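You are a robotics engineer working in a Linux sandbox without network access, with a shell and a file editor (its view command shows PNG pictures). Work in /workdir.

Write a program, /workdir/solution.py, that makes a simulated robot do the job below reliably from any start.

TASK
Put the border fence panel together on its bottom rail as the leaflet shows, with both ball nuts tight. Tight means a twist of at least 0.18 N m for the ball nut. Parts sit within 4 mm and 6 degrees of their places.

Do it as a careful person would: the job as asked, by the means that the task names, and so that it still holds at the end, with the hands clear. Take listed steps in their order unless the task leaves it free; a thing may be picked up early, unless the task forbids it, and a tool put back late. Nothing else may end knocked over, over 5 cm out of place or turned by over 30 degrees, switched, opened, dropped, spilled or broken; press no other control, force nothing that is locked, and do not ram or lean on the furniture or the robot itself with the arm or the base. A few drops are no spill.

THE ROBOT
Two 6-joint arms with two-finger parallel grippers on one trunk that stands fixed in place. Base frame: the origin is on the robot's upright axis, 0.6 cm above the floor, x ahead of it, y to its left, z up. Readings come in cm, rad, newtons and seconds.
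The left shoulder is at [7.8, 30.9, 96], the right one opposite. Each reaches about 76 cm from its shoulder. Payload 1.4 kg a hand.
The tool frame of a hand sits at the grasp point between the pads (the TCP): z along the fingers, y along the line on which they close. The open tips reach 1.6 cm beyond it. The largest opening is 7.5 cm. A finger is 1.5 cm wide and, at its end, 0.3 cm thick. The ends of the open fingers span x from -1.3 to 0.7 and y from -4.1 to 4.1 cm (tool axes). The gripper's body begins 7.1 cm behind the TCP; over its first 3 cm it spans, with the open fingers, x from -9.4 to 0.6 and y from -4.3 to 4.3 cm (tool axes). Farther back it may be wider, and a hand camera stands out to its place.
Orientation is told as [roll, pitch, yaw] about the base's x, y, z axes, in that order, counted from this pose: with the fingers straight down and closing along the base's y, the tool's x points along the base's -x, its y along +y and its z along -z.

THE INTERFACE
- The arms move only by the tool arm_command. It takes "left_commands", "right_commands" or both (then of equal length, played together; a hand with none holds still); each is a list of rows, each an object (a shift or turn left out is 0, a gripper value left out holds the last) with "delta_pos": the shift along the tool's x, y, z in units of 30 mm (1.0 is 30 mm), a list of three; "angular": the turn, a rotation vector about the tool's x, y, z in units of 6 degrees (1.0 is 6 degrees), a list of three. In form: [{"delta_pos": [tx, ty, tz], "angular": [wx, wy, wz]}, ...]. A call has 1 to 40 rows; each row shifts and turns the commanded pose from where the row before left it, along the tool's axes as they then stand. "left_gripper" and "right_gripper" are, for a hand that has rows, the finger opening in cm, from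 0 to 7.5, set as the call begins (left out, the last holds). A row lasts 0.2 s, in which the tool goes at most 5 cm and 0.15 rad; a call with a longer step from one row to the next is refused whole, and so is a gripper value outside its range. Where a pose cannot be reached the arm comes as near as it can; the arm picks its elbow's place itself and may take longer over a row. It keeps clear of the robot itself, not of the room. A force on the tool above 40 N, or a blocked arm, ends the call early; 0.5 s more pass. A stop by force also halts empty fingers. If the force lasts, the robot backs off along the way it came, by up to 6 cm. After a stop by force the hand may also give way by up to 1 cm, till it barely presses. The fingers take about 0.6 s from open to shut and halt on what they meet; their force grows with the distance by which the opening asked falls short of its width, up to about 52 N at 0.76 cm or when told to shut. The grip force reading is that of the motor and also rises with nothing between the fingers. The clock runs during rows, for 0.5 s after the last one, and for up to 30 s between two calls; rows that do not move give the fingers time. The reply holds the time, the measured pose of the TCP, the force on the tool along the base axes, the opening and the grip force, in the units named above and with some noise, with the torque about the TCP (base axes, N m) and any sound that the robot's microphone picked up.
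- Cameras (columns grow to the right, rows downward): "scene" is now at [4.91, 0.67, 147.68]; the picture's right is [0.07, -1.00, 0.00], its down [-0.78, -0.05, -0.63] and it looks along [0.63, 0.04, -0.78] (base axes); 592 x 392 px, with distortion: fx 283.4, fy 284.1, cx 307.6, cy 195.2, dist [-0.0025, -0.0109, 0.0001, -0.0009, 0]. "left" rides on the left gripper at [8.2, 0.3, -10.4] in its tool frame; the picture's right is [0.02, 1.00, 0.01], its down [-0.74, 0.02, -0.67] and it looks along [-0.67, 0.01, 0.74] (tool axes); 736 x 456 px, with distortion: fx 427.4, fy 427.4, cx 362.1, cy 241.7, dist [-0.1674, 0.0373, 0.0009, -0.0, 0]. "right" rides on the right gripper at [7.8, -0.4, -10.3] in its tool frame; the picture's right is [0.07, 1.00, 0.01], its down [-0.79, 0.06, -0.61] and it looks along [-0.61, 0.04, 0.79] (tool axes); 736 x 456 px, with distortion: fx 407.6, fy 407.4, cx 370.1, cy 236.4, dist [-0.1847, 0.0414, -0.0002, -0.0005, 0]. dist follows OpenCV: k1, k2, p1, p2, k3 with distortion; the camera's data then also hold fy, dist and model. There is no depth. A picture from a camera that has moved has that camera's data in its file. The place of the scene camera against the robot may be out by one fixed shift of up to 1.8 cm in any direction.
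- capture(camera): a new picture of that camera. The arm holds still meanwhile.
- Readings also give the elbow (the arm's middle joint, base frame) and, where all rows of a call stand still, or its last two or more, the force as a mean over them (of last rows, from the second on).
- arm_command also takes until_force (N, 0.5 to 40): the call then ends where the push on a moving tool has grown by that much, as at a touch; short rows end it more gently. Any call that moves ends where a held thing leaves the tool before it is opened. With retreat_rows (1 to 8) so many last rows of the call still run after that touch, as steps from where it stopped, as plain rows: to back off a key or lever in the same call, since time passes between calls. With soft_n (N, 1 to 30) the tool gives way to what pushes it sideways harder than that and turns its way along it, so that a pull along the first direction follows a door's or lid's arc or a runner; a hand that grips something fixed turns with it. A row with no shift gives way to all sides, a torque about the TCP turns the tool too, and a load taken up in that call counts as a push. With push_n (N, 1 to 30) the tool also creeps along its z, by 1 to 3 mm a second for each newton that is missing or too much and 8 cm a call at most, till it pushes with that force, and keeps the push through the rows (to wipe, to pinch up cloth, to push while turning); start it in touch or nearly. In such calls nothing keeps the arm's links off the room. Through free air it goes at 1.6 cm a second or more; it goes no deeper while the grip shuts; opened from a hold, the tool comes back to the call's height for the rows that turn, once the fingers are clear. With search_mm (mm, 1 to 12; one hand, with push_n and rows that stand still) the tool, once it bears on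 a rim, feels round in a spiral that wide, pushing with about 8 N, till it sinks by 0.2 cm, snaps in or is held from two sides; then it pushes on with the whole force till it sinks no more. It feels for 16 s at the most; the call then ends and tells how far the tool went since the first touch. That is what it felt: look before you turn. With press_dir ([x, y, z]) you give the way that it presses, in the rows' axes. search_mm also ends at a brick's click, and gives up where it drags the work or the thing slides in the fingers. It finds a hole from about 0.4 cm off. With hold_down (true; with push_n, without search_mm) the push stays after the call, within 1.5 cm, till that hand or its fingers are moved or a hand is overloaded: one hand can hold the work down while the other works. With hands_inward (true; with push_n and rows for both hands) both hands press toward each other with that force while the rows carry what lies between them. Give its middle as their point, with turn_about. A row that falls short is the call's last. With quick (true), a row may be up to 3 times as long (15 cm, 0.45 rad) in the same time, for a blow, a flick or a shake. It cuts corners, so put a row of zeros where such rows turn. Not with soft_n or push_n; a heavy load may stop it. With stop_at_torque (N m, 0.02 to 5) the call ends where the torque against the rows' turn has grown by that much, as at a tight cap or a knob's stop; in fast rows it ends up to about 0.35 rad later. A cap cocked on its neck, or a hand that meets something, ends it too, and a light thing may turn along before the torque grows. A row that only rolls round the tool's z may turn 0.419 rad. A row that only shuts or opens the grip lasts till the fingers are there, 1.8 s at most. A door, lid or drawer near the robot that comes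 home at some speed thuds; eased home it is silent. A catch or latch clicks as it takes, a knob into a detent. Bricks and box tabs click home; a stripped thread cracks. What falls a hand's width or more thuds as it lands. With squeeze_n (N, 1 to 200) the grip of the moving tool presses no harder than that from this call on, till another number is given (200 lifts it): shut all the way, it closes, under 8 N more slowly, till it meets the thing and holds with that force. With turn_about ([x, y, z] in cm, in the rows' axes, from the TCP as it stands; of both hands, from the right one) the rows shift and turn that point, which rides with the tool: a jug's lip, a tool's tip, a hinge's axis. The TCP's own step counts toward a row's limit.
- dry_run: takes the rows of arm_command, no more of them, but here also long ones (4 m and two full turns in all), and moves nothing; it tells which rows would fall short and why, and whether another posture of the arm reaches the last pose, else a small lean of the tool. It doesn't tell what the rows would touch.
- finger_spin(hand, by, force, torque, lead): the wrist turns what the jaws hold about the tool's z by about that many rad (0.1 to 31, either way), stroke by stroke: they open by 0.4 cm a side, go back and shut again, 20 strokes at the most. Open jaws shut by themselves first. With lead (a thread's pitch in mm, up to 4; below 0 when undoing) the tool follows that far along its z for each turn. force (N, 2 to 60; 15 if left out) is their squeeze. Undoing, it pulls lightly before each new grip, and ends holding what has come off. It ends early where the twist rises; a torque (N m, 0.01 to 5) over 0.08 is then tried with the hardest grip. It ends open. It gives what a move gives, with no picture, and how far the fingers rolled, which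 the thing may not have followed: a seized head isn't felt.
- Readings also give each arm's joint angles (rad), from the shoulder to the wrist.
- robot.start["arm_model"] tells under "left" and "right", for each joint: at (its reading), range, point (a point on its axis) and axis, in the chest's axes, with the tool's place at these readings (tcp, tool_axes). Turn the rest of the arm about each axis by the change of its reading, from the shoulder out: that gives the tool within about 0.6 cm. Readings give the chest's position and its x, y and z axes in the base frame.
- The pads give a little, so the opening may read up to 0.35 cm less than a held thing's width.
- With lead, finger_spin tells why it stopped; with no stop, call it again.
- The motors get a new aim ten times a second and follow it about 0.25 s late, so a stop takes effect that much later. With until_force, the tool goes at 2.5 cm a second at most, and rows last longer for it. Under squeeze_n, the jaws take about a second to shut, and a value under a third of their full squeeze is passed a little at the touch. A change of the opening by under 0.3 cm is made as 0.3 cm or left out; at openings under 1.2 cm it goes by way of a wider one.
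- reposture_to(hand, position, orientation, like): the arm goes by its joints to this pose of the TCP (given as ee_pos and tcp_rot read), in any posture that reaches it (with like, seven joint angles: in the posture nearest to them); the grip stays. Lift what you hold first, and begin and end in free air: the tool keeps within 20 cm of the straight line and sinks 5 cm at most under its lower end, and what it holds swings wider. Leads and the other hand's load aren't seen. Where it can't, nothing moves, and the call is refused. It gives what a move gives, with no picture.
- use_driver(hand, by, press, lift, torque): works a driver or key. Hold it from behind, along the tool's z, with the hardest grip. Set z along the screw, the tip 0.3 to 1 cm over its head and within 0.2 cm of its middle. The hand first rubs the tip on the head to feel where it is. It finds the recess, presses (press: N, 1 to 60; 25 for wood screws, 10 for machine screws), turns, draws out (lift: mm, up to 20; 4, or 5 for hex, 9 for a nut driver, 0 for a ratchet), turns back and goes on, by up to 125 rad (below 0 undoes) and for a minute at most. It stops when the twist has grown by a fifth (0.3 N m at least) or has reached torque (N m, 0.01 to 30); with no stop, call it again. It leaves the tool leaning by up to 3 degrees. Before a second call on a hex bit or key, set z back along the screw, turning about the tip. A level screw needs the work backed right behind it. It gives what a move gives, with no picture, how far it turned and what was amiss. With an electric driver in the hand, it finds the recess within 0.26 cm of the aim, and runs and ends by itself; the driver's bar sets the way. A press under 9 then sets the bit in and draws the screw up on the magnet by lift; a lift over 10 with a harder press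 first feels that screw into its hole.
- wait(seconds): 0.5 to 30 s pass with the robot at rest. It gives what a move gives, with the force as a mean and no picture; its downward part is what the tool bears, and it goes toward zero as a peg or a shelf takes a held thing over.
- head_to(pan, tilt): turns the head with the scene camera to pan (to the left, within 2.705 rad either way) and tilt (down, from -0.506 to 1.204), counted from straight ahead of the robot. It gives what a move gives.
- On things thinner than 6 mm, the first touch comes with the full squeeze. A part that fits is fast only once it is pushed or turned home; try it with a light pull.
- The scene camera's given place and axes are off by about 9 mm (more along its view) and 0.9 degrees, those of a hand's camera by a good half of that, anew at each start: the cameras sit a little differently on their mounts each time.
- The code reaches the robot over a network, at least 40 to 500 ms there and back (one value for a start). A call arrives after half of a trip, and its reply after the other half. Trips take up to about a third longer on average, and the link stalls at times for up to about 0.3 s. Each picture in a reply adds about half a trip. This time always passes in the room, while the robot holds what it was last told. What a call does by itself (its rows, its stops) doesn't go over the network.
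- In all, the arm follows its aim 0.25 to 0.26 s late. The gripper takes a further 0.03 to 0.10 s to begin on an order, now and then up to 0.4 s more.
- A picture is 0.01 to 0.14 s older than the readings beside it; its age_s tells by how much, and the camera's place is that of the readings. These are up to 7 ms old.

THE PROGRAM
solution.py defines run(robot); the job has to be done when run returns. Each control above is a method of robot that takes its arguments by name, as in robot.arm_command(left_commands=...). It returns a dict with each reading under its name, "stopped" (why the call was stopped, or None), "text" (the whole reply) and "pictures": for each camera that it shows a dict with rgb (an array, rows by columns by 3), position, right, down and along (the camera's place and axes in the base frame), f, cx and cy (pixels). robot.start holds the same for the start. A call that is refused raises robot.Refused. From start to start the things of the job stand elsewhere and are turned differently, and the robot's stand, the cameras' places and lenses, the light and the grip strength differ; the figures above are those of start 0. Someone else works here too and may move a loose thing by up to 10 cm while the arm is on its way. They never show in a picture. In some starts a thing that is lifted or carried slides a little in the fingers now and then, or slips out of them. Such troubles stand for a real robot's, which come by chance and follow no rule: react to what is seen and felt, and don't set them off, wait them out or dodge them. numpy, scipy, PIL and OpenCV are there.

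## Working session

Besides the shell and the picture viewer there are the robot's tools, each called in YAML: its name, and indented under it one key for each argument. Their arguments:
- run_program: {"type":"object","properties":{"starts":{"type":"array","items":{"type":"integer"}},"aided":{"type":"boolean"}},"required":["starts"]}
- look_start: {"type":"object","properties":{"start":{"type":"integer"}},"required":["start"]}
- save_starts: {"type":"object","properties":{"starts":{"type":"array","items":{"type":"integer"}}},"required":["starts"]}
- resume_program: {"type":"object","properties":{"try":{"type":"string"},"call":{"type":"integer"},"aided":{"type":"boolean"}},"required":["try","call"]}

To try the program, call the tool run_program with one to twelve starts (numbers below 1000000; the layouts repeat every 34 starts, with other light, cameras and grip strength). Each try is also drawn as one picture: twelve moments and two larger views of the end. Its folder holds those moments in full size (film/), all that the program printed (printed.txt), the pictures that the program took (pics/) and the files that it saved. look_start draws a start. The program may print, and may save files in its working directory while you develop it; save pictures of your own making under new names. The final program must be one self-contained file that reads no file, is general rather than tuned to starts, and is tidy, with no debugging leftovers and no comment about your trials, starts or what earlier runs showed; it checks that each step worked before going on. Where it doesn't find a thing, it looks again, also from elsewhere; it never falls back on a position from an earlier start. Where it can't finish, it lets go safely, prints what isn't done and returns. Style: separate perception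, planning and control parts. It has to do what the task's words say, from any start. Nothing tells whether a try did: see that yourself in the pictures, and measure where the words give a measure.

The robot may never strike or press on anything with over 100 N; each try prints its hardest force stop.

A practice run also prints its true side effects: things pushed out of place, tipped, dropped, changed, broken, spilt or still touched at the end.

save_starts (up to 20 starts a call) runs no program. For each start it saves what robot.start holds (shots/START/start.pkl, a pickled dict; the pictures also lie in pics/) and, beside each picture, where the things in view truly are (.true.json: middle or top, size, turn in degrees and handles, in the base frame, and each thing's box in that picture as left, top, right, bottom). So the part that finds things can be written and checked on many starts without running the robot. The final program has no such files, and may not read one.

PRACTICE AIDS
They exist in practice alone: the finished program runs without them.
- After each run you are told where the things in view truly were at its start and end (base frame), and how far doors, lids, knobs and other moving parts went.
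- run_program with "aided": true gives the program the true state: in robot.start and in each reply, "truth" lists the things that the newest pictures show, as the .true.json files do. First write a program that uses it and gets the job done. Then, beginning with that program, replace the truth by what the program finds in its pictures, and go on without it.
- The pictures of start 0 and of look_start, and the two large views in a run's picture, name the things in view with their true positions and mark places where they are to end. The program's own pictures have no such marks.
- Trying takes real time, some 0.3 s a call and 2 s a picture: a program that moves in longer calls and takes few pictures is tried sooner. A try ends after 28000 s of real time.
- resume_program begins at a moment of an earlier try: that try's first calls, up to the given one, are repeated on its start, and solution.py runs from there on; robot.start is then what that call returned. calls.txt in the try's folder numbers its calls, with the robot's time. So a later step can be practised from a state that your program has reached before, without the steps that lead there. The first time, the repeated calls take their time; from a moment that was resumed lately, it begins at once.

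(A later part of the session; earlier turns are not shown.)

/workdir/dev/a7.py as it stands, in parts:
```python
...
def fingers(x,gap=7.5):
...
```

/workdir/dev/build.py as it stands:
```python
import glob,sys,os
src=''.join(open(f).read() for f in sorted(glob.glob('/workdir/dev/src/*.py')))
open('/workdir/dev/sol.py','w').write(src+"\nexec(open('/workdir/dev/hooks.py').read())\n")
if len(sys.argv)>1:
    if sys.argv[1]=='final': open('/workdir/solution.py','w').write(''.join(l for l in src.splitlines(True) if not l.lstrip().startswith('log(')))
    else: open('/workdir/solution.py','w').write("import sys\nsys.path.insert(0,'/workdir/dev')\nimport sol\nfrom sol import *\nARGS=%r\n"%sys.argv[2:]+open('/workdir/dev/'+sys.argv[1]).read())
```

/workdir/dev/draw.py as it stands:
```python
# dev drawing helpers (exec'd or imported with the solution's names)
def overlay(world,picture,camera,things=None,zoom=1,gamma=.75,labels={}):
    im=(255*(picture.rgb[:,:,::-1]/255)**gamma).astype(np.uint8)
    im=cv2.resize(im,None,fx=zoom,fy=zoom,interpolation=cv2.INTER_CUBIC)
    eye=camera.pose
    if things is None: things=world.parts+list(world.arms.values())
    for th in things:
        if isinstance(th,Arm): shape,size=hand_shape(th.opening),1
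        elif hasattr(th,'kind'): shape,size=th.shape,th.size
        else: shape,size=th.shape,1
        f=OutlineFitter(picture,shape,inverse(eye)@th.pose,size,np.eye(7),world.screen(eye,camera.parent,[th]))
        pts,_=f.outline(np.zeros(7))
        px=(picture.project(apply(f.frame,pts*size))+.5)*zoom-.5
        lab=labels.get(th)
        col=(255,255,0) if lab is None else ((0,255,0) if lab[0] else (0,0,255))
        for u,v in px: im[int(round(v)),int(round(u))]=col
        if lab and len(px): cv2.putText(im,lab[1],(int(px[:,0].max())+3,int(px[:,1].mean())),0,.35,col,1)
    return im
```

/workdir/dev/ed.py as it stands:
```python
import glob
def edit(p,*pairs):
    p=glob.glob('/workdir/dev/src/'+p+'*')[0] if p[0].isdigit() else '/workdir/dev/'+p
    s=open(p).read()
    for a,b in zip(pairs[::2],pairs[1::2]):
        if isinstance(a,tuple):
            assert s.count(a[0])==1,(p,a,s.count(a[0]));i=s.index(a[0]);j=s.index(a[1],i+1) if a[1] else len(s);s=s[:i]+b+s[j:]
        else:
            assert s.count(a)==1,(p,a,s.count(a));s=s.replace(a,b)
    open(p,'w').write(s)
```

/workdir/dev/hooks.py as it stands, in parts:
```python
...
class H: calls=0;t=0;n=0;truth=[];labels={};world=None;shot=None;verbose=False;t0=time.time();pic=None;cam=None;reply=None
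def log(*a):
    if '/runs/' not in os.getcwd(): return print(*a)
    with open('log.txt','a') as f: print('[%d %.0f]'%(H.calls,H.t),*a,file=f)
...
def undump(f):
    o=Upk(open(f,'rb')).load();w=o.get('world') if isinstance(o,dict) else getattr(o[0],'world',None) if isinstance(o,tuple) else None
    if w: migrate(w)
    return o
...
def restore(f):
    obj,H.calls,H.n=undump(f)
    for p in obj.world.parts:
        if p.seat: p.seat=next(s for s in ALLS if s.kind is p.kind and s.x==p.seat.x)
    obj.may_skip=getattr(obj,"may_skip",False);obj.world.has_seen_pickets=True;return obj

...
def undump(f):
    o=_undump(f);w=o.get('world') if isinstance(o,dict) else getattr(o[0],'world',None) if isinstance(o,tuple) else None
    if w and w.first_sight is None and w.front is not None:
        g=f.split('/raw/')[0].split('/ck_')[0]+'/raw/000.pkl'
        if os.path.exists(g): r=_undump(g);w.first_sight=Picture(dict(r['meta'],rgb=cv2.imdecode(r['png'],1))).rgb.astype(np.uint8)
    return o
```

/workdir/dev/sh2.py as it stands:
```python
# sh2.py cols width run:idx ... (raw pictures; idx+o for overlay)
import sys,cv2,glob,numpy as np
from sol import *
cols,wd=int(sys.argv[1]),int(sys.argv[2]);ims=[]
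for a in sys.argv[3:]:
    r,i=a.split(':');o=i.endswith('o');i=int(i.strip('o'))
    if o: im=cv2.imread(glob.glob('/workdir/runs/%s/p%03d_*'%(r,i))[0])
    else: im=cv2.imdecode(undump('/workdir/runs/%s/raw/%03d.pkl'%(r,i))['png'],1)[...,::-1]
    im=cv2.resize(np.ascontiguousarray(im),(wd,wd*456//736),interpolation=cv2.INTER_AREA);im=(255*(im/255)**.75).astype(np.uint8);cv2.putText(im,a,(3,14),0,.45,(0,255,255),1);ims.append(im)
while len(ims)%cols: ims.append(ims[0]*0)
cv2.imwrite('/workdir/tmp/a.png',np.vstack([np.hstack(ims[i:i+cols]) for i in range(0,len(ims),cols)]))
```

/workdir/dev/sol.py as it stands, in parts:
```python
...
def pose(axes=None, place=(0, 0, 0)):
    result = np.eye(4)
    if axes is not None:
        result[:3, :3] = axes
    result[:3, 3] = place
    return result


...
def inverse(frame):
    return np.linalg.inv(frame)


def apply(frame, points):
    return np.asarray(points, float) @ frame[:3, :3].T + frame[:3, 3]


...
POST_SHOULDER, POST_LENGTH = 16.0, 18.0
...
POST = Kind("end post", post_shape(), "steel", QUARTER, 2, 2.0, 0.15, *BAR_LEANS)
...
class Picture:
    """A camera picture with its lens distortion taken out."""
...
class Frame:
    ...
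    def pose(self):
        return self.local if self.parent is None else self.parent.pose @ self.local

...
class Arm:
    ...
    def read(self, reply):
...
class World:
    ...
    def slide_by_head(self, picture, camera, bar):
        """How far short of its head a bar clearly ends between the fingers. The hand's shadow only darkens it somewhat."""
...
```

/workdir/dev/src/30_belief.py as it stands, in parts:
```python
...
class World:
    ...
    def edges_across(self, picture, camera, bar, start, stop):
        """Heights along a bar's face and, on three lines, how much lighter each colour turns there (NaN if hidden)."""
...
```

```bash
cd /workdir; cut -c1-230 runs/070_start453/log.txt | head -120
```

```text
[311 0] MOVE plain picket left [47.26 45.28 73.58] cost 0.9 hold [ 0.   -1.37  9.89] tilt 87 open 2.7 8.4
[311 0] pic 75 scene  !bo:0.86/3 !ba:0.89/1 !bo:0.92/0 !pu:0.70/1 !po:0.85/1 !tw:0.69/0 !pl:0.36/0 !tw:0.91/1 !fi:0.77/0 !fi:0.83/0 !fi:0.86/0 !nu:0.97/0 !nu:0.93/0
[314 750] pic 76 left d0.04/0.28 pl:0.97/4 ba:0.97/9 tw:0.94/3 po:0.98/7
[315 752]    settle 1 0.51 [-0.01  0.23  0.02] -> [-0.03 -0.03  0.13] F [6.2 2.5 0. ]
[317 755]    settle 1 0.71 [0.47 0.03 0.2 ] -> [ 0.07 -0.02 -0.04] F [-5.9 -2.   0.5]
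[320 759]    lift 1.8 [0.13 0.1  1.76] [-0.3 -1.2 -3.3]
[321 762]    lift 7.4 [-0.02  0.04  7.17] [-0.8 -0.5 -3.3]
[323 763] pic 77 left d0.06/0.28 pl:0.85/10 ba:0.92/5 tw:0.92/5 po:1.00/19
[323 763] CHECKPOINT  real 616s
[323 763] MOVE plain picket left [46.83 45.27 80.85] cost 0.5 hold [ 0.   -1.3  10.13] tilt 87 open 2.3 8.4
[327 777] pic 78 left d0.00/0.19 pl:0.77/4
[330 784] pic 79 right d0.08/0.20 bo:0.94/1 sh:0.87/1 !pl:0.21/2 sh:0.71/0 pl:0.94/1 sh:0.78/1
[333 789] pic 80 right d0.04/0.16 bo:0.93/1 sh:0.72/0 pl:0.68/4 !sh:0.54/1 sh:0.76/0 fi:0.91/0
[336 793] pic 81 left d0.13/0.36 pl:0.90/1
[337 793] pic 82 right d0.01/0.09 bo:0.95/0 sh:0.76/0 pl:0.72/4 !sh:0.41/0 !sh:0.60/0 fi:0.91/0
[340 800] pic 83 right d0.01/0.15 bo:0.96/0 sh:0.98/1 !pl:0.18/2 pu:0.91/6 sh:0.95/3 fi:0.94/1 nu:1.00/1 fi:0.96/1
[343 805] doubt 0.05324499899134685 true [ 7.79  0.29 22.29] yaw 2 tilt 179 | believed [ 7.84  0.08 15.23] yaw 0.3 lean 1.0
[343 805] pic 84 right d0.03/0.14 bo:0.97/0 sh:0.85/1 pl:0.57/6 pu:0.95/0 !sh:0.68/2 fi:0.97/0
[346 809]    settle 3 0.45 [-0.01 -0.69  0.44] -> [0.03 0.03 0.05] F [ 1.6 -3.  -4.7]
[349 812]    depth [ 0.05  0.26 -0.9 ] [-2.26 12.73  4.62 -0.33  4.19 -0.47]
[349 812] pic 85 right d0.00/0.07 bo:0.97/0 sh:0.81/0 pl:0.69/2 pu:0.92/0 sh:0.75/1 fi:0.96/0
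[351 814] doubt 0.09131053687413257 true [ 8.11  0.18 20.91] yaw 1 tilt 179 | believed [ 8.07  0.05 13.76] yaw 0.2 lean 0.7
[351 814] pic 86 left d0.08/0.16 pl:0.86/1
[353 817]    settle 2 1.05 [ 0.03 -0.37  0.22] -> [ 0.07 -0.05  0.05] F [-2.2  2.7 -1.1]
[356 820]    depth [-0.11  0.02 -0.8 ] [ -2.49  15.93  10.73 -13.15   8.9    9.25]
[356 820] pic 87 left d0.02/0.16 pl:0.86/2
[360 826] !! arm_command None heard: thud
[362 827] pic 88 left d0.13/0.28 !bo:0.61/10 !pl:0.49/9 pl:0.99/3
[365 831] pic 89 left d0.14/0.25 bo:0.94/0 !pl:0.27/14 pu:0.98/2 sh:0.84/1 pl:0.93/2 sh:0.92/2 fi:0.87/0 nu:0.96/0 !sh:0.32/0
[368 837] SETBACK the plain picket is not where it was put
[368 837] pic 90 right d0.04/0.17 bo:1.00/1 !sh:0.65/1 sh:0.90/1 pl:0.84/2 sh:0.80/0 !sh:0.19/1
[368 837] CHECKPOINT  real 709s
[369 837] pic 91 scene  !bo:0.92/0 !pu:0.69/1 !tw:0.50/0 !po:0.94/0 !fi:0.78/0 !fi:0.85/0 !fi:0.91/0 !nu:0.96/0 !nu:0.92/0 !pl:0.95/5
[372 863] pic 92 scene  !bo:0.89/1 !ba:0.88/1 !bo:0.94/0 !pu:0.70/2 !po:0.88/0 !tw:0.76/0 !tw:0.84/1 !po:0.94/1 !fi:0.77/0 !fi:0.87/0 !fi:0.89/0 !nu:0.96/0 !nu:0.92/0 !fi:0.87/0 !pl:0.96/4
[375 873] pic 93 left d0.02/0.17 bo:0.94/0 ba:0.86/3 po:0.88/1 tw:0.90/0
[378 891] pic 94 right d0.04/0.15 bo:0.94/1 !sh:0.54/0 sh:0.74/1 pl:0.88/4 sh:0.78/2 nu:0.98/2 !sh:0.27/2 pl:0.88/1
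[381 924] MOVE plain picket right [48.59 -9.94 75.98] cost 0.4 hold [ 0.4  -0.    9.87] tilt 84 open 2.7 8.4
[381 924] pic 95 right d0.02/0.13 bo:0.94/2 pu:0.99/1 sh:0.93/1 fi:0.93/3 fi:0.76/1 nu:1.00/0 !sh:0.22/0 pl:0.93/7
[384 932] pic 96 right d0.03/0.13 bo:0.96/3 pl:0.81/4 pu:0.92/1 sh:0.73/2 sh:0.92/11 pl:0.98/0 fi:0.95/3 !sh:0.29/1
[385 934]    settle 1 0.47 [-0.07  0.21 -0.1 ] -> [ 0.02 -0.03 -0.11] F [ 2.  -0.2  0.2]
[389 939]    settle 3 0.66 [ 0.06 -0.09 -0.22] -> [0.04 0.05 0.04] F [-3.6 -2.3 -0.2]
[392 943]    lift 1.8 [-0.02  0.12  1.76] [-3.1 -1.9 -2.8]
[393 946]    lift 7.4 [-0.02  0.03  7.2 ] [-0.9  0.5 -3.8]
[395 947] pic 97 right d0.11/0.14 bo:0.91/1 pl:0.88/0 pu:0.96/9 !sh:0.48/1 sh:0.95/11 pl:0.94/1 sh:1.00/11 fi:0.96/1
[395 947] CHECKPOINT  real 853s
[395 947] MOVE plain picket right [48.62 -9.98 83.36] cost 0.2 hold [0.39 0.01 9.93] tilt 84 open 2.3 8.4
[398 952] pic 98 right d0.00/0.16 pl:0.87/3
[401 958] SETBACK a fitted part has left its place
[401 958] pic 99 left d0.02/0.12 bo:0.93/1 pl:0.90/15 sh:0.83/2 pl:0.89/1 sh:0.72/1
[402 961] CHECKPOINT  real 876s
[402 961] MOVE plain picket right [53.5  -8.76 93.22] cost 17.8 hold [ 0.39  0.01 10.03] tilt 85 open 2.3 [40.   34.   73.97]
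[406 973] pic 100 right d0.05/0.23 pl:0.83/3 po:0.80/3 po:0.93/10
[407 984]    settle 0 0.52 [-0.06  0.06 -0.03] -> [-0.06  0.06 -0.03] F [-4.7 -9.2  1.8]
[413 990] PUT plain picket None true [-37.36 -13.64  10.67] yaw -33 tilt 0 | believed [-37.22 -13.59  10.48] yaw -33.3 lean 1.0
[413 990] pic 101 right d0.08/0.17 pl:0.91/0 po:0.70/3 tw:0.83/3 tw:0.90/3 po:0.89/5 sh:0.82/6
[413 990] CHECKPOINT  real 942s
[414 990] pic 102 scene  !bo:0.92/1 !ba:0.88/1 !bo:0.88/1 !pu:0.69/2 !po:0.81/1 !tw:0.62/0 !tw:0.84/1 !po:0.92/1 !fi:0.77/0 !fi:0.84/0 !fi:0.90/0 !nu:0.96/0 !fi:0.90/0 !pl:0.85/1 !nu:0.86/1 !nu:0.73/1
[417 1025] pic 103 scene  !bo:0.93/1 !ba:0.84/1 !bo:0.93/0 !pu:0.69/1 !po:0.89/1 !tw:0.71/0 !tw:0.85/1 !po:0.92/1 !fi:0.77/0 !fi:0.83/0 !fi:0.89/0 !nu:0.95/0 !nu:0.91/0 !fi:0.90/0 !pl:0.90/1 !sh:0.79/2 !sh:0.72/0
[420 1035] pic 104 left d0.03/0.13 bo:0.93/1 !sh:0.53/1 sh:0.81/3 pl:0.98/1 sh:0.89/7 sh:0.98/2
[423 1047] MOVE picket shoe right [58.78 -8.69 74.27] cost 3.9 hold [-0.34  0.    0.01] tilt 150 open 4.2 [34.24 -2.63 74.69]
[423 1047] pic 105 right d0.05/0.14 bo:0.97/1 pu:0.96/1 !sh:0.48/3 sh:0.84/6 pl:0.80/1 sh:0.97/3 fi:0.96/1 sh:0.94/2
[427 1058]    settle 0 0.75 [-0.1   0.15 -0.  ] -> [-0.1   0.15 -0.  ] F [ 1.21 -0.06  1.52]
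[427 1058] pic 106 right d0.04/0.15 bo:0.88/2 sh:0.94/3 sh:0.90/11 pl:0.90/0 sh:0.93/13 fi:0.73/2
[429 1062]    settle 1 0.38 [ 0.09  0.16 -0.01] -> [-0.03  0.01  0.  ] F [-7.7 -3.2  1. ]
[432 1066]    lift 3.5 [-0.13 -0.    3.22] [-0.5 -0.6 -2.6]
[434 1067] pic 107 right d0.07/0.14 bo:0.88/6 sh:0.99/3 sh:0.91/8 sh:0.97/12 fi:0.75/4
[434 1067] CHECKPOINT  real 1009s
[434 1067] MOVE picket shoe right [58.69 -8.72 77.52] cost 3.9 hold [-0.42 -0.01  0.11] tilt 150 open 3.7 [37.32  4.41 74.68]
[437 1076] pic 108 right d0.08/0.14 bo:1.00/14 sh:0.92/0 ba:0.94/7 po:0.94/6 pl:0.99/5
[438 1078]    settle 0 0.50 [ 0.04  0.02 -0.11] -> [ 0.04  0.02 -0.11] F [ 0.6 -0.1  1.5]
[443 1084] PUT picket shoe None true [ -6.38 -17.28   1.28] yaw 28 tilt 122 | believed [ -6.48 -17.25   1.23] yaw 27.6 lean 121.8
[443 1084] pic 109 right d0.06/0.12 bo:0.99/7 sh:0.95/2 ba:0.96/7 po:0.96/3 pl:0.99/1
[443 1084] CHECKPOINT  real 1030s
[444 1084] MOVE picket shoe left [37.1   5.17 74.3 ] cost 2.1 hold [-0.56  0.    0.7 ] tilt 76 open 4.2 [34.59  9.62 74.04]
[444 1084] pic 110 scene  !bo:0.93/2 !ba:0.89/1 !bo:0.59/5 !po:0.88/1 !tw:0.73/0 !tw:0.82/1 !po:0.94/1 !nu:0.92/0 !fi:0.62/0 !pl:0.97/1
[448 1102]    settle 0 0.59 [ 0.13 -0.03 -0.  ] -> [ 0.13 -0.03 -0.  ] F [-2.02  1.99  1.78]
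[448 1102] pic 111 left d0.05/0.13 bo:0.92/2 sh:0.91/3 !sh:0.62/16 sh:0.88/2 pl:0.88/0 sh:0.88/0 nu:1.00/1
[450 1106]    settle 1 0.67 [ 0.06 -0.11  0.07] -> [ 0.03  0.07 -0.02] F [0.6 1.2 1.2]
[453 1110]    lift 3.5 [-0.06  0.04  3.43] [-1.2  1.2 -2.5]
[455 1111] pic 112 left d0.03/0.12 bo:0.95/1 sh:0.88/0 sh:0.87/29 !sh:0.39/3 pl:0.86/20 sh:0.81/4 nu:0.97/1
[455 1111] CHECKPOINT  real 1056s
[455 1111] MOVE picket shoe left [37.04  5.33 77.76] cost 2.8 hold [-0.52  0.01  0.6 ] tilt 76 open 3.7 [34.52  0.73 74.04]
[458 1119] pic 113 left d0.04/0.13 sh:1.00/2 nu:0.88/1
[459 1122]    settle 0 0.93 [ 0.07  0.2  -0.18] -> [ 0.07  0.2  -0.18] F [-1.6  4.   1.8]
[464 1127] PUT picket shoe None true [ -1.74 -20.35   0.85] yaw 28 tilt 0 | believed [ -1.87 -20.41   0.9 ] yaw 27.1 lean 0.1
[464 1127] pic 114 left d0.04/0.11 sh:1.00/4 nu:0.84/1
[464 1127] CHECKPOINT  real 1077s
[465 1127] MOVE picket shoe right [34.25  0.79 74.01] cost 0.0 hold [-0.   -0.61  1.84] tilt 28 open 4.2 8.4
[465 1127] pic 115 scene  !bo:0.77/2 !ba:0.79/1 !bo:0.96/0 !pu:0.69/1 !po:0.88/1 !tw:0.69/1 !tw:0.84/1 !po:0.92/1 !fi:0.78/0 !fi:0.86/0 !fi:0.90/0 !nu:0.96/0 !fi:0.87/0 !pl:0.80/1
[469 1144] pic 116 right d0.03/0.13 bo:0.99/7 sh:1.00/8 po:0.86/1
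[470 1146]    settle 1 0.56 [-0.53 -0.14 -0.39] -> [0.09 0.06 0.1 ] F [ 0.1 -0.4  1.5]
[472 1149]    settle 1 0.82 [0.09 0.28 0.13] -> [-0.04  0.06  0.07] F [3.2 2.  0.2]
[475 1153]    lift 3.5 [-0.26 -0.13  3.36] [ 0.9  0.3 -2.1]
[477 1154] pic 117 right d0.07/0.12 bo:1.00/8 sh:0.94/2 ba:0.97/6 po:0.99/2
[477 1154] CHECKPOINT  real 1101s
[477 1154] MOVE picket shoe right [34.06  0.61 77.32] cost 0.0 hold [ 0.   -0.6   1.76] tilt 28 open 3.7 8.4
[480 1162] pic 118 right d0.04/0.15 bo:0.89/3 sh:0.90/4 pu:0.99/4 sh:0.92/7 pl:1.00/0 sh:0.92/7 fi:0.93/5
[481 1164]    settle 1 0.88 [ 0.09 -0.02 -0.58] -> [-0.04 -0.03 -0.03] F [1.6 2.  1. ]
[485 1168] PUT picket shoe (8.4, np.float64(0.22)) true [8.32 0.17 4.48] yaw 1 tilt 0 | believed [ 8.41 -0.03  4.52] yaw 0.1 lean 0.5
[485 1168] pic 119 right d0.04/0.26 bo:0.88/1 sh:0.99/3 pu:0.91/8 sh:0.95/10 sh:0.86/13 pl:0.98/1 sh:1.00/8 fi:0.95/2
[485 1168] CHECKPOINT  real 1116s
[486 1168] MOVE plain picket right [40.15 34.3  83.12] cost 0.4 hold [ 0.4   0.   13.17] tilt 82 open 2.7 8.4
[486 1168] pic 120 scene  !bo:0.87/0 !ba:0.88/1 !bo:0.91/0 !pu:0.74/2 !po:0.88/1 !tw:0.69/0 !tw:0.84/0 !po:0.93/1 !fi:0.84/0 !fi:0.90/0 !nu:0.90/0 !pl:0.97/1
[489 1179] pic 121 right d0.14/0.19 pl:0.87/3 po:0.81/9 tw:0.76/1 po:0.96/3
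[490 1181]    settle 1 0.26 [-0.34  0.21  0.03] -> [0.04 0.02 0.05] F [-0.3 -1.9  1.8]
[493 1185]    settle 2 0.77 [ 0.4  -0.01  0.22] -> [-0.01  0.08  0.05] F [-4.1 -6.8  0.9]
[496 1189]    lift 1.8 [-0.05  0.06  1.67] [ 0.8  3.2 -3.4]
[497 1192]    lift 7.4 [-0.19  0.03  7.11] [-3.6 -6.9 -3.2]
[499 1193] pic 122 right d0.11/0.20 pl:0.81/0 po:1.00/1 po:0.91/5
[499 1193] CHECKPOINT  real 1141s
[499 1193] MOVE plain picket right [40.07 34.28 90.43] cost 0.1 hold [ 0.45  0.   13.15] tilt 82 open 2.3 8.4
[502 1201] pic 123 right d0.00/0.15 pl:0.86/3
[505 1208] pic 124 left d0.06/0.13 bo:0.95/3 sh:0.92/4 pl:0.86/11 !sh:0.28/2 sh:0.95/3 pl:0.93/1 sh:0.90/3
[508 1213]    settle 3 0.55 [ 0.1   0.04 -3.4 ] -> [-0.01  0.04  0.04] F [ 1.3  1.6 -5.2]
[509 1215]    depth [-0.06 -0.01 -0.83] [ 0.87 10.09  5.52 -5.41 -4.96  9.18]
[509 1215]    settle 0 0.55 [ 0.02  0.01 -0.18] -> [ 0.02  0.01 -0.18] F [ 0.5 -0.9  0.5]
[510 1217]    depth [ 0.2  -0.06 -0.11] [-0.89 25.76  4.42 -8.05 -4.12  9.5 ]
[511 1222]    depth [-0.49 -0.17 -1.53] [  3.81  12.08   1.24  55.26 -11.52  -1.46]
[517 1229] PUT plain picket (8.4, np.float64(0.11)) true [ 8.32  0.07 10.99] yaw -0 tilt 0 | believed [ 8.39  0.08 10.98] yaw 0.2 lean 0.6
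[517 1229] pic 125 right d0.07/0.28 !bo:0.78/28 pl:0.88/1 sh:0.97/1 pl:0.96/11
```

```bash
cd /workdir/dev; grep -n "def rel_truth" -A22 hooks.py; python3 sh2.py 3 640 070_start453:84o 070_start453:85o 070_start453:86o 070_start453:87o 070_start453:88 070_start453:89; sed -n 350,364p ../runs/070_start453/calls.txt | cut -c1-200; sed -n 120,200p ../runs/070_start453/log.txt | grep -v " pic " | cut -c1-200
```

```text
89:def rel_truth(part):
90-    t,r=true_of(part),true_of(part.world.rail)
91-    if not t or not r: return 'no truth'
92-    yaw=wrap(r['yaw']*DEG+QUARTER,np.pi)-QUARTER;R=shift(*r['centre'][:2],r['foot_top_z'][0])@turn(Z,yaw);k=r['size'][0]/32
93-    return 'true %s yaw %.0f tilt %s | believed %s yaw %.1f lean %.1f'%(apply(inverse(R),t['centre'])/k,wrap(t['yaw']*DEG-yaw,QUARTER)/DEG,t['tilt'],apply(inverse(part.world.rail.pose),part.centre)/part.world.size,wrap(heading(part.pose)-heading(part.world.rail.pose),QUARTER)/DEG,lean(part.pose)/DEG)
94-def checkpoint(obj,tag):
95-    flush_overlay();dump((obj,H.calls,H.n),'ck_%d.pkl'%H.calls);log('CHECKPOINT',tag,'real %.0fs'%(time.time()-H.t0))
96-def restore(f):
97-    obj,H.calls,H.n=undump(f)
98-    for p in obj.world.parts:
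99-        if p.seat: p.seat=next(s for s in ALLS if s.kind is p.kind and s.x==p.seat.x)
100-    obj.may_skip=getattr(obj,"may_skip",False);obj.world.has_seen_pickets=True;return obj
101-
102-def audit(w,tr):
103-    r=[t for t in tr if t['name']=='bottom rail'][0];yaw=wrap(r['yaw']*DEG+QUARTER,np.pi)-QUARTER
104-    T=shift(*r['centre'][:2],r['foot_top_z'][0])@turn(Z,yaw)@inverse(w.rail.pose);out=[];used=set();worst=0
105-    for t in tr:
106-        p=min(w.of_kind(BOTTOM_RAIL,*LOOSE_KINDS),key=lambda p:norm(apply(T,p.centre)-t['centre']));dd=norm(apply(T,p.centre)-t['centre'])
107-        if dd>2: out.append('MISS %s %s'%(t['name'],np.round(t['centre'][:2])));continue
108-        used.add(p);worst=max(worst,dd);dy=wrap(heading(T@p.pose)-t['yaw']*DEG,p.kind.period)/DEG
109-        if p.kind.name!=t['name']: out.append('%s as %s'%(t['name'],p.kind.name+'?'*(2-p.certainty)))
110-        elif abs(lean(p.pose)/DEG-t['tilt'])>6 or abs(dy)>8 or p.certainty<2: out.append('%s%s lean %.0f/%s dyaw %.0f'%(t['name'],'?'*(2-p.certainty),lean(p.pose)/DEG,t['tilt'],dy))
111-    out+=['+%s%s%s %.0f'%(p.kind.name.split()[-1],'?'*(2-p.certainty),p.centre[:2].round(),lean(p.pose)/DEG) for p in w.parts if p not in used and p.kind not in FIXTURES]
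350 814.1 s arm_command
351 814.4 s capture
352 815.7 s arm_command
353 816.6 s arm_command
354 818.6 s arm_command
355 819.5 s arm_command
356 819.8 s capture
357 822.0 s arm_command
358 823.1 s arm_command
359 824.3 s arm_command
360 826.3 s arm_command
361 827.2 s arm_command
362 827.4 s capture
363 830.1 s arm_command
364 831.0 s arm_command
[517 1229] CHECKPOINT  real 1200s
[518 1229] MOVE twisted picket left [54.94 27.17 84.04] cost 0.0 hold [ 0.26  0.   16.04] tilt 40 open 2.7 -2.8
[522 1238]    settle 1 0.46 [0.13 0.23 0.11] -> [-0.08  0.05  0.07] F [-0.4  0.   0.6]
[525 1242]    settle 2 0.72 [0.07 0.12 0.02] -> [-0.08 -0.04 -0.03] F [-2.1 -0.1  0.9]
[528 1246]    lift 1.8 [ 0.02 -0.05  1.8 ] [-1.2  0.1 -4.9]
[529 1249]    lift 7.4 [ 0.02 -0.02  7.43] [-1.3  0.7 -5.6]
[531 1250] CHECKPOINT  real 1223s
[531 1250] MOVE twisted picket left [54.94 27.17 91.52] cost 0.0 hold [ 0.22 -0.   16.02] tilt 41 open 2.3 -2.8
[540 1272]    settle 2 0.60 [-0.02 -0.2  -2.94] -> [ 0.05 -0.    0.03] F [ 0.6 -2.  -0.3]
[541 1274]    depth [-0.17  0.   -1.17] [-0.41 10.69  5.26 -4.21  3.32 -3.68]
[542 1275]    settle 1 0.58 [ 0.23 -0.08  0.17] -> [ 0.04 -0.    0.11] F [ 4.6 -4.7  0.7]
[543 1277]    depth [-0.1   0.03 -0.77] [ 2.67 17.27  7.6  -8.11 -7.37 -4.29]
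[549 1284] PUT twisted picket (-2.8, np.float64(0.21)) true [-2.88 -0.06 11.95] yaw 1 tilt 0 | believed [-2.82 -0.   11.88] yaw -0.3 lean 0.4
[549 1284] CHECKPOINT  real 1270s
[550 1284] MOVE twisted picket left [33.27 36.03 73.89] cost 2.3 hold [-0.   -1.1  17.36] tilt 88 open 2.0 2.8
[553 1293]    settle 0 0.72 [ 0.08 -0.08 -0.11] -> [ 0.08 -0.08 -0.11] F [ 1.14 -0.96 -1.12]
[554 1296]    settle 0 0.57 [ 0.04 -0.03 -0.05] -> [ 0.04 -0.03 -0.05] F [1.3 0.1 1.1]
[557 1299]    lift 1.8 [0.06 0.07 1.85] [ 1.7 -0.7 -5.7]
[558 1302]    lift 7.4 [-0.06  0.12  7.44] [ 0.4  0.1 -4. ]
[560 1303] CHECKPOINT  real 1290s
[560 1303] MOVE twisted picket left [33.21 36.21 81.36] cost 0.4 hold [ 0.   -1.17 17.44] tilt 89 open 2.3 2.8
[571 1330] doubt 0.0406312570091083 true [ 2.56 -0.15 16.85] yaw -0 tilt 179 | believed [ 2.63 -0.18 16.83] yaw -0.8 lean 0.7
[575 1336]    settle 4 0.38 [ 0.23 -0.19 -0.12] -> [-0.01 -0.01  0.04] F [-0.1  0.4 -0.3]
[577 1337]    depth [-0.01  0.11 -0.82] [  0.53  18.99   6.14 -18.59   7.55   1.65]
[579 1339] doubt 0.042950712625028746 true [ 2.67  0.17 15.25] yaw 1 tilt 180 | believed [ 2.72  0.06 15.22] yaw 0.1 lean 0.3
[579 1339]    settle 0 0.79 [-0.03 -0.03 -0.21] -> [-0.03 -0.03 -0.21] F [-4.2  5.  -0.3]
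[581 1342]    depth [ 0.22  0.16 -0.08] [ -4.76  28.22   7.79 -14.69   6.48   4.08]
[583 1349]    depth [-0.14  0.06 -1.99] [  1.56 -12.47  10.66  15.91  10.88  18.7 ]
[589 1356] PUT twisted picket (2.8, np.float64(0.24)) true [ 2.77  0.06 11.95] yaw 1 tilt 180 | believed [ 2.8   0.   11.97] yaw 0.0 lean 0.5
[589 1356] CHECKPOINT  real 1378s
[589 1356] CHECKPOINT end real 1378s
```

View /workdir/tmp/a.png

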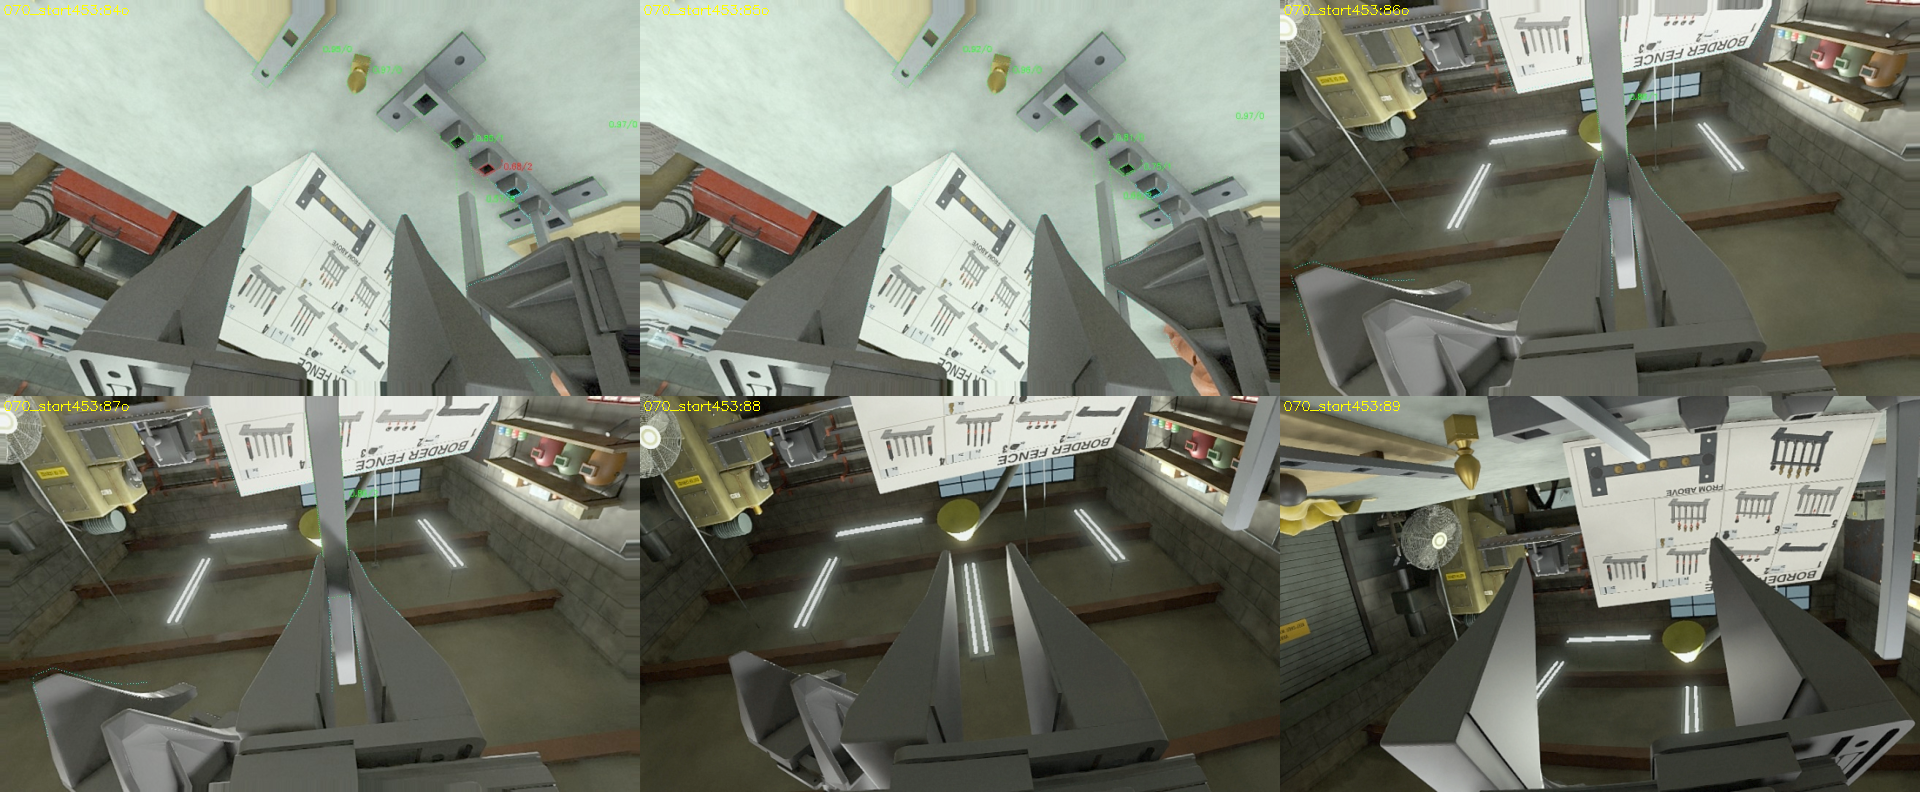

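```bash
cd /workdir/dev; grep -ln "slide_by_head" *.py | head; f=$(grep -ln "slide_by_head" *.py | grep -v "sol.py\|final" | head -1); cat $f | head -40; grep -n "^def " hooks.py lib*.py 2>/dev/null | head -40
```

```text
final_v10.py
final_v11.py
sol.py
hooks.py:6:def log(*a):
hooks.py:22:def dump(o,f):
hooks.py:24:def migrate(w):
hooks.py:32:def undump(f):
hooks.py:37:def _pinit(s,shot): _pi(s,shot);s.meta={k:v for k,v in shot.items() if k!='rgb'};s.meta['shape']=shot['rgb'].shape
hooks.py:39:def flush_overlay():
hooks.py:67:def _match(s,picture,camera,thing,*a,**k):
hooks.py:73:def _accept(s,f): _a(s,f);H.labels[f.thing]=(True,'%.2f/%.0f'%(f.support,f.surprise))
hooks.py:76:def _settle(s,arm,tool,point,tol,*a,**k):
hooks.py:81:def _play(s,arm,*a,**k):
hooks.py:86:def true_of(part):
hooks.py:89:def rel_truth(part):
hooks.py:94:def checkpoint(obj,tag):
hooks.py:96:def restore(f):
hooks.py:102:def audit(w,tr):
hooks.py:113:def start_no(): return int(os.getcwd().split('start')[-1].split('_')[0])
hooks.py:115:def undump(f):
```

```bash
cd /workdir/dev; head -12 r3.py; cat > s9.py <<'EOF'
exec(open('r3.py').read().split('\n')[0])
import sys,json,glob
from sol import *
import sol
from PIL import Image
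def shot(run,n):
    f=glob.glob('/workdir/runs/%s/pics/*%03d_*.png'%(run,n));return f
j=restore('/workdir/runs/070_start453/ck_323.pkl');w=j.world
print(sorted(glob.glob('/workdir/runs/070_start453/pics/*'))[:12], sorted(glob.glob('/workdir/runs/070_start453/*'))[:30])
EOF
python3 s9.py 2>&1 | tail; cat sh2.py | head -20
```

```text
from sol import *
j=restore('/workdir/runs/063_start249/ck_158.pkl');w=j.world
for k in range(16):
    if open_seats(w)[0].kind is TOP_RAIL: break
    t=time.time();m=next_move(w,True)
    if not m: print('none');continue
    p=m.part;p.setbacks+=.25*(not m.target.seat)
    print('DRAG '*m.is_shove,p.kind.name,m.arm.name,'%.1f'%m.cost,p.centre[:2].astype(int),m.target.seat.x if m.target.seat else (apply(m.target.pose,p.shape.centre).astype(int),round(lean(m.target.pose),1)),m.hold[:3,3],'%.0fs'%(time.time()-t),flush=True)
    p.seat=m.target.seat;p.local=inverse(p.parent.pose)@(w.on_rail(p.seat.x,p.seat.z) if p.seat else m.target.pose)
['/workdir/runs/070_start453/pics/350_left.json', '/workdir/runs/070_start453/pics/350_left.png', '/workdir/runs/070_start453/pics/351_scene.json', '/workdir/runs/070_start453/pics/351_scene.png', '/workdir/runs/070_start453/pics/354_left.json', '/workdir/runs/070_start453/pics/354_left.png', '/workdir/runs/070_start453/pics/363_left.json', '/workdir/runs/070_start453/pics/363_left.png', '/workdir/runs/070_start453/pics/368_left.json', '/workdir/runs/070_start453/pics/368_left.png', '/workdir/runs/070_start453/pics/371_right.json', '/workdir/runs/070_start453/pics/371_right.png'] ['/workdir/runs/070_start453/calls.txt', '/workdir/runs/070_start453/ck_323.pkl', '/workdir/runs/070_start453/ck_368.pkl', '/workdir/runs/070_start453/ck_395.pkl', '/workdir/runs/070_start453/ck_402.pkl', '/workdir/runs/070_start453/ck_413.pkl',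 '/workdir/runs/070_start453/ck_434.pkl', '/workdir/runs/070_start453/ck_443.pkl', '/workdir/runs/070_start453/ck_455.pkl', '/workdir/runs/070_start453/ck_464.pkl', '/workdir/runs/070_start453/ck_477.pkl', '/workdir/runs/070_start453/ck_485.pkl', '/workdir/runs/070_start453/ck_499.pkl', '/workdir/runs/070_start453/ck_517.pkl', '/workdir/runs/070_start453/ck_531.pkl', '/workdir/runs/070_start453/ck_549.pkl', '/workdir/runs/070_start453/ck_560.pkl', '/workdir/runs/070_start453/ck_589.pkl', '/workdir/runs/070_start453/film', '/workdir/runs/070_start453/film.png', '/workdir/runs/070_start453/joints.txt', '/workdir/runs/070_start453/log.txt', '/workdir/runs/070_start453/p075_311s.jpg', '/workdir/runs/070_start453/p076_314l.jpg', '/workdir/runs/070_start453/p077_323l.jpg', '/workdir/runs/070_start453/p078_327l.jpg', '/workdir/runs/070_start453/p079_330r.jpg', '/workdir/runs/070_start453/p080_333r.jpg', '/workdir/runs/070_start453/p081_336l.jpg', '/workdir/runs/070_start453/p082_337r.jpg']
# sh2.py cols width run:idx ... (raw pictures; idx+o for overlay)
import sys,cv2,glob,numpy as np
from sol import *
cols,wd=int(sys.argv[1]),int(sys.argv[2]);ims=[]
for a in sys.argv[3:]:
    r,i=a.split(':');o=i.endswith('o');i=int(i.strip('o'))
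    if o: im=cv2.imread(glob.glob('/workdir/runs/%s/p%03d_*'%(r,i))[0])
    else: im=cv2.imdecode(undump('/workdir/runs/%s/raw/%03d.pkl'%(r,i))['png'],1)[...,::-1]
    im=cv2.resize(np.ascontiguousarray(im),(wd,wd*456//736),interpolation=cv2.INTER_AREA);im=(255*(im/255)**.75).astype(np.uint8);cv2.putText(im,a,(3,14),0,.45,(0,255,255),1);ims.append(im)
while len(ims)%cols: ims.append(ims[0]*0)
cv2.imwrite('/workdir/tmp/a.png',np.vstack([np.hstack(ims[i:i+cols]) for i in range(0,len(ims),cols)]))
```

```bash
cd /workdir/dev; cat > s9.py <<'EOF'
import sys,glob,re
from sol import *
def pic(run,n):
    d=undump('%s/raw/%03d.pkl'%(run,n));d=dict(d);d.update(d.get('meta',{}));d['rgb']=cv2.imdecode(d['png'],1);return Picture(d)
for run in sorted(glob.glob('/workdir/runs/070_*')+glob.glob('/workdir/runs/069_*')+glob.glob('/workdir/runs/068_*')):
    for m in re.finditer(r'\[(\d+) \d+\] MOVE (plain picket|twisted picket|end post)',open(run+'/log.txt').read()):
        f='%s/ck_%s.pkl'%(run,m.group(1))
        if not os.path.exists(f): continue
        w=restore(f).world;b=w.load
        if not b: continue
        cam=b.parent.camera;out=[];n0=H.n
        for n in range(n0-1,n0+3):
            if glob.glob('%s/p%03d_*%s.jpg'%(run,n,b.parent.name[0])): out.append(round(float(w.slide_by_head(pic(run,n),cam,b)),1))
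        head=POST_SHOULDER if b.kind is POST else b.shape.extent[2];grip=apply(inverse(b.local),(0,0,1))[2]/b.size
        print(run[-12:],m.group(1),b.kind.name[:5],'over %.1f cam %.1f'%(head-grip,apply(inverse(b.pose),cam.pose[:3,3])[2]-grip),out,'<<<'*any(out),flush=True)
EOF
cd /tmp && time PYTHONPATH=/workdir/dev timeout 200 python3 /workdir/dev/s9.py 2>&1 | grep -v "^\[" | tail -90
```

```text
Traceback (most recent call last):
  File "/workdir/dev/s9.py", line 2, in <module>
    from sol import *
  File "/workdir/dev/sol.py", line 17, in <module>
    import cv2
ModuleNotFoundError: No module named 'cv2'
real	0m0.073s
user	0m0.046s
sys	0m0.024s
```

```bash
cd /workdir/dev; time timeout 200 python3 s9.py 2>&1 | grep -v "^\[" | tail -90
```

```text
068_start249 403 twist over 3.1 cam -8.5 [0.0, 1.7, 0.0] <<<
069_start300 209 plain over 5.8 cam 3.7 [0.0, 0.0, 3.0] <<<
069_start300 242 twist over 5.2 cam 3.6 [0.0, 0.0, 3.1] <<<
069_start300 270 twist over 1.6 cam 0.8 [0.0, 0.0, 0.0] 
069_start300 304 plain over 1.4 cam -7.9 [0.0, 0.0, 0.0] 
069_start300 350 end p over 3.6 cam 8.0 [0.0, 0.0, 2.8] <<<
069_start300 379 end p over 5.6 cam -5.3 [0.0, 0.0, 0.0] 
069_start301 163 end p over 3.5 cam 7.4 [0.0, 0.0, 2.4] <<<
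069_start301 218 plain over 5.8 cam 4.6 [0.0, 0.0, 2.9] <<<
069_start301 252 plain over 5.8 cam -2.8 [0.0, 0.0] 
069_start301 287 twist over 5.0 cam 2.8 [0.0, 0.0, 2.9] <<<
069_start301 318 twist over 4.9 cam -0.2 [0.0, 0.0, 2.9] <<<
069_start301 353 end p over 3.5 cam 4.5 [0.0, 0.0] 
069_start301 385 end p over 3.7 cam 12.9 [0.0, 0.0, 0.0] 
069_start301 411 end p over 5.7 cam 0.3 [0.0, 0.0, 2.5] <<<
069_start317 198 end p over 3.5 cam 5.6 [0.0, 0.0, 0.0] 
069_start317 221 twist over 4.8 cam -3.8 [0.0, 0.0, 0.0] 
069_start317 245 twist over 4.7 cam -7.9 [0.0, 3.0, 0.0] <<<
069_start317 271 plain over 1.0 cam 13.3 [0.0, 0.0, 0.0] 
069_start317 363 plain over 6.2 cam 4.0 [0.0, 0.0, 3.5] <<<
069_start317 431 twist over 2.2 cam -9.4 [0.0, 0.0, 1.8] <<<
069_start317 463 twist over 0.7 cam -9.7 [0.0, 0.0] 
069_start317 499 plain over 5.4 cam 12.3 [0.0, 0.0, 0.0] 
069_start317 521 plain over 3.3 cam -2.5 [0.0, 0.0, 2.2] <<<
069_start317 561 twist over 1.0 cam -9.5 [0.0, 0.0] 
069_start317 599 end p over 3.4 cam 2.4 [0.0, 0.0, 0.0] 
069_start317 627 end p over 5.8 cam -3.3 [0.0, 0.0, 0.0] 
069_start351 191 end p over 3.5 cam 5.4 [0.0, 0.0, 0.0] 
069_start351 213 twist over 4.6 cam -6.8 [0.0, 0.0, 0.0] 
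069_start351 237 plain over 8.7 cam 12.5 [0.0, 0.0, 0.0] 
069_start351 313 plain over 6.0 cam 4.0 [0.0, 0.0, 3.5] <<<
069_start351 354 twist over 4.8 cam -2.9 [0.0, 0.0, 3.4] <<<
069_start351 389 twist over 4.4 cam -8.3 [0.0, 0.0, 0.0] 
069_start351 439 plain over 5.5 cam 12.0 [0.0, 0.0, 0.0] 
069_start351 465 plain over 1.3 cam -8.5 [0.0, 0.0] 
069_start351 511 end p over 3.5 cam 1.4 [0.0, 0.0, 2.9] <<<
069_start351 538 end p over 4.0 cam 7.7 [0.0, 0.0, 0.0] 
069_start351 563 end p over 3.3 cam -2.2 [0.0, 0.0, 3.0] <<<
069_start385 170 end p over 3.5 cam 4.6 [0.0, 0.0, 0.0] 
069_start385 195 twist over 2.3 cam -8.0 [0.0, 0.0, 0.0] 
069_start385 217 plain over 1.4 cam -8.1 [0.0, 0.0, 0.0] 
069_start385 245 end p over 3.8 cam 3.3 [0.0, 0.0, 3.1] <<<
069_start385 304 plain over 3.5 cam 3.1 [0.0, 0.0, 3.1] <<<
069_start385 332 plain over 5.7 cam -5.7 [0.0, 0.0] 
069_start385 389 twist over 4.7 cam -6.2 [0.0, 0.0, 3.5] <<<
069_start385 423 twist over 1.3 cam -9.3 [0.0, 0.0, 0.0] 
069_start385 461 end p over 3.6 cam 2.0 [0.0, 0.0, 3.3] <<<
069_start385 490 end p over 3.4 cam -6.3 [0.0, 0.0, 2.1] <<<
069_start419 184 end p over 3.6 cam 5.9 [0.0, 0.0, 0.0] 
069_start419 206 twist over 4.8 cam -7.1 [0.0, 0.0, 0.0] 
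069_start419 227 plain over 8.9 cam -5.4 [0.0, 0.0, 0.0] 
069_start419 250 end p over 1.0 cam -7.0 [0.0, 0.0, 0.0] 
069_start419 329 plain over 3.4 cam 1.8 [0.0, 0.0, 2.9] <<<
069_start419 359 plain over 5.5 cam -7.5 [0.0, 0.0] 
069_start419 397 twist over 5.3 cam 2.7 [0.0, 0.0] 
069_start419 436 twist over 3.0 cam -8.6 [0.0, 0.0, 0.0] 
069_start419 473 end p over 3.2 cam 4.4 [0.0, 0.0, 0.0] 
069_start419 505 end p over 4.2 cam 0.5 [0.0, 0.0, 2.8] <<<
069_start419 534 end p over 3.7 cam 4.2 [0.0, 0.0, 2.5] <<<
069_start453 171 end p over 3.6 cam 5.3 [0.0, 0.0, 0.0] 
069_start453 193 twist over 4.6 cam -6.9 [3.1, 0.0, 0.0] <<<
069_start453 214 plain over 5.3 cam 12.0 [0.0, 0.0, 1.9] <<<
069_start453 285 plain over 3.3 cam 3.5 [0.0, 0.0] 
069_start453 322 plain over 9.3 cam -7.8 [0.0, 0.0, 0.0] 
069_start453 349 plain over 8.6 cam -6.4 [0.0, 0.0] 
069_start453 432 twist over 5.3 cam 2.3 [0.0, 0.0, 3.6] <<<
069_start453 557 plain over 5.7 cam -6.4 [0.0, 0.0, 0.0] 
069_start453 564 plain over 5.9 cam -6.3 [0.0, 0.0, 5.1] <<<
069_start453 749 twist over 1.4 cam -8.6 [0.0, 0.0, 0.0] 
069_start453 783 end p over 3.4 cam 1.1 [0.0, 0.0, 2.9] <<<
069_start453 1210 end p over 3.3 cam -2.7 [0.0, 0.0, 2.8] <<<
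069_start487 190 end p over 3.7 cam 5.9 [0.0, 0.0, 0.0] 
069_start487 213 twist over 4.7 cam -7.4 [0.0, 0.0, 3.8] <<<
069_start487 235 plain over 8.6 cam 13.3 [0.0, 0.0, 0.0] 
069_start487 259 end p over 1.3 cam -6.3 [0.0, 0.0, 0.0] 
069_start487 281 twist over 4.6 cam 12.9 [0.0, 0.0, 3.0] <<<
069_start487 350 plain over 6.1 cam 4.4 [0.0, 0.0, 3.6] <<<
069_start487 388 plain over 5.3 cam 13.7 [0.0, 0.0, 0.0] 
069_start487 416 twist over 3.1 cam -13.8 [0.0, 0.0, 0.0] 
069_start487 438 twist over 4.9 cam -7.5 [0.0, 0.0] 
069_start487 474 twist over 1.4 cam 2.2 [0.0, 0.0, 0.0] 
069_start487 497 twist over 4.8 cam -8.9 [0.0, 3.8, 0.0] <<<
069_start487 530 end p over 3.2 cam -0.2 [0.0, 0.0, 2.6] <<<
069_start487 556 end p over 3.5 cam 1.4 [0.0, 0.0, 3.0] <<<
070_start453 323 plain over 8.7 cam -7.6 [0.0, 0.0] 
070_start453 395 plain over 9.0 cam -7.8 [0.0, 7.0, 0.0] <<<
070_start453 402 plain over 8.9 cam -7.9 [0.0, 5.6] <<<
070_start453 499 plain over 5.6 cam -7.5 [0.0, 0.0, 4.1] <<<
070_start453 531 twist over 5.2 cam 2.2 [0.0, 0.0, 3.4] <<<
070_start453 560 twist over 2.9 cam -8.4 [0.0, 1.6, 1.6] <<<
real	0m11.181s
user	0m14.859s
sys	0m1.201s
```

```bash
cd /workdir/dev; cat > ed2.py <<'EOF'
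from ed import edit
edit('30', '''        """How far short of its head a bar clearly ends between the fingers. The hand's shadow only darkens it somewhat."""
''', '''        """How far short of its head a bar clearly ends between the fingers. The hand's shadow only darkens it somewhat.
        From the side of the foot this cannot be told, as the edge of the fingers' shadow looks like an end."""
''', '''        heights, edges = self.edges_across(picture, camera, bar, grip + 0.2, head)
''', '''        if apply(inverse(bar.pose), camera.pose[:3, 3])[Z] < grip - 4:
            return 0
        heights, edges = self.edges_across(picture, camera, bar, grip + 0.2, head)
''')
EOF
python3 ed2.py; python3 build.py; timeout 100 python3 s9.py 2>&1 | grep "^070"; python3 build.py final; cp ../solution.py final_v12.py; cd ..; python3 -c "import solution; print('ok')"; grep -n "log(\|truth\|open(" solution.py | head; awk 'length>125' solution.py | wc -l; wc -l solution.py
```

```text
070_start453 323 plain over 8.7 cam -7.6 [0.0, 0.0] 
070_start453 395 plain over 9.0 cam -7.8 [0.0, 0.0, 0.0] 
070_start453 402 plain over 8.9 cam -7.9 [0.0, 0.0] 
070_start453 499 plain over 5.6 cam -7.5 [0.0, 0.0, 0.0] 
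070_start453 531 twist over 5.2 cam 2.2 [0.0, 0.0, 3.4] <<<
070_start453 560 twist over 2.9 cam -8.4 [0.0, 0.0, 0.0] 
ok
1345:        light = np.log(picture.sample(pixels) + 15)
2370:                cost = holds.drawbacks[0] + 0.15 * norm(end.pose[:3, 3] - self.part.point()) + 6 - np.log(onward)
1
3617 solution.py
```

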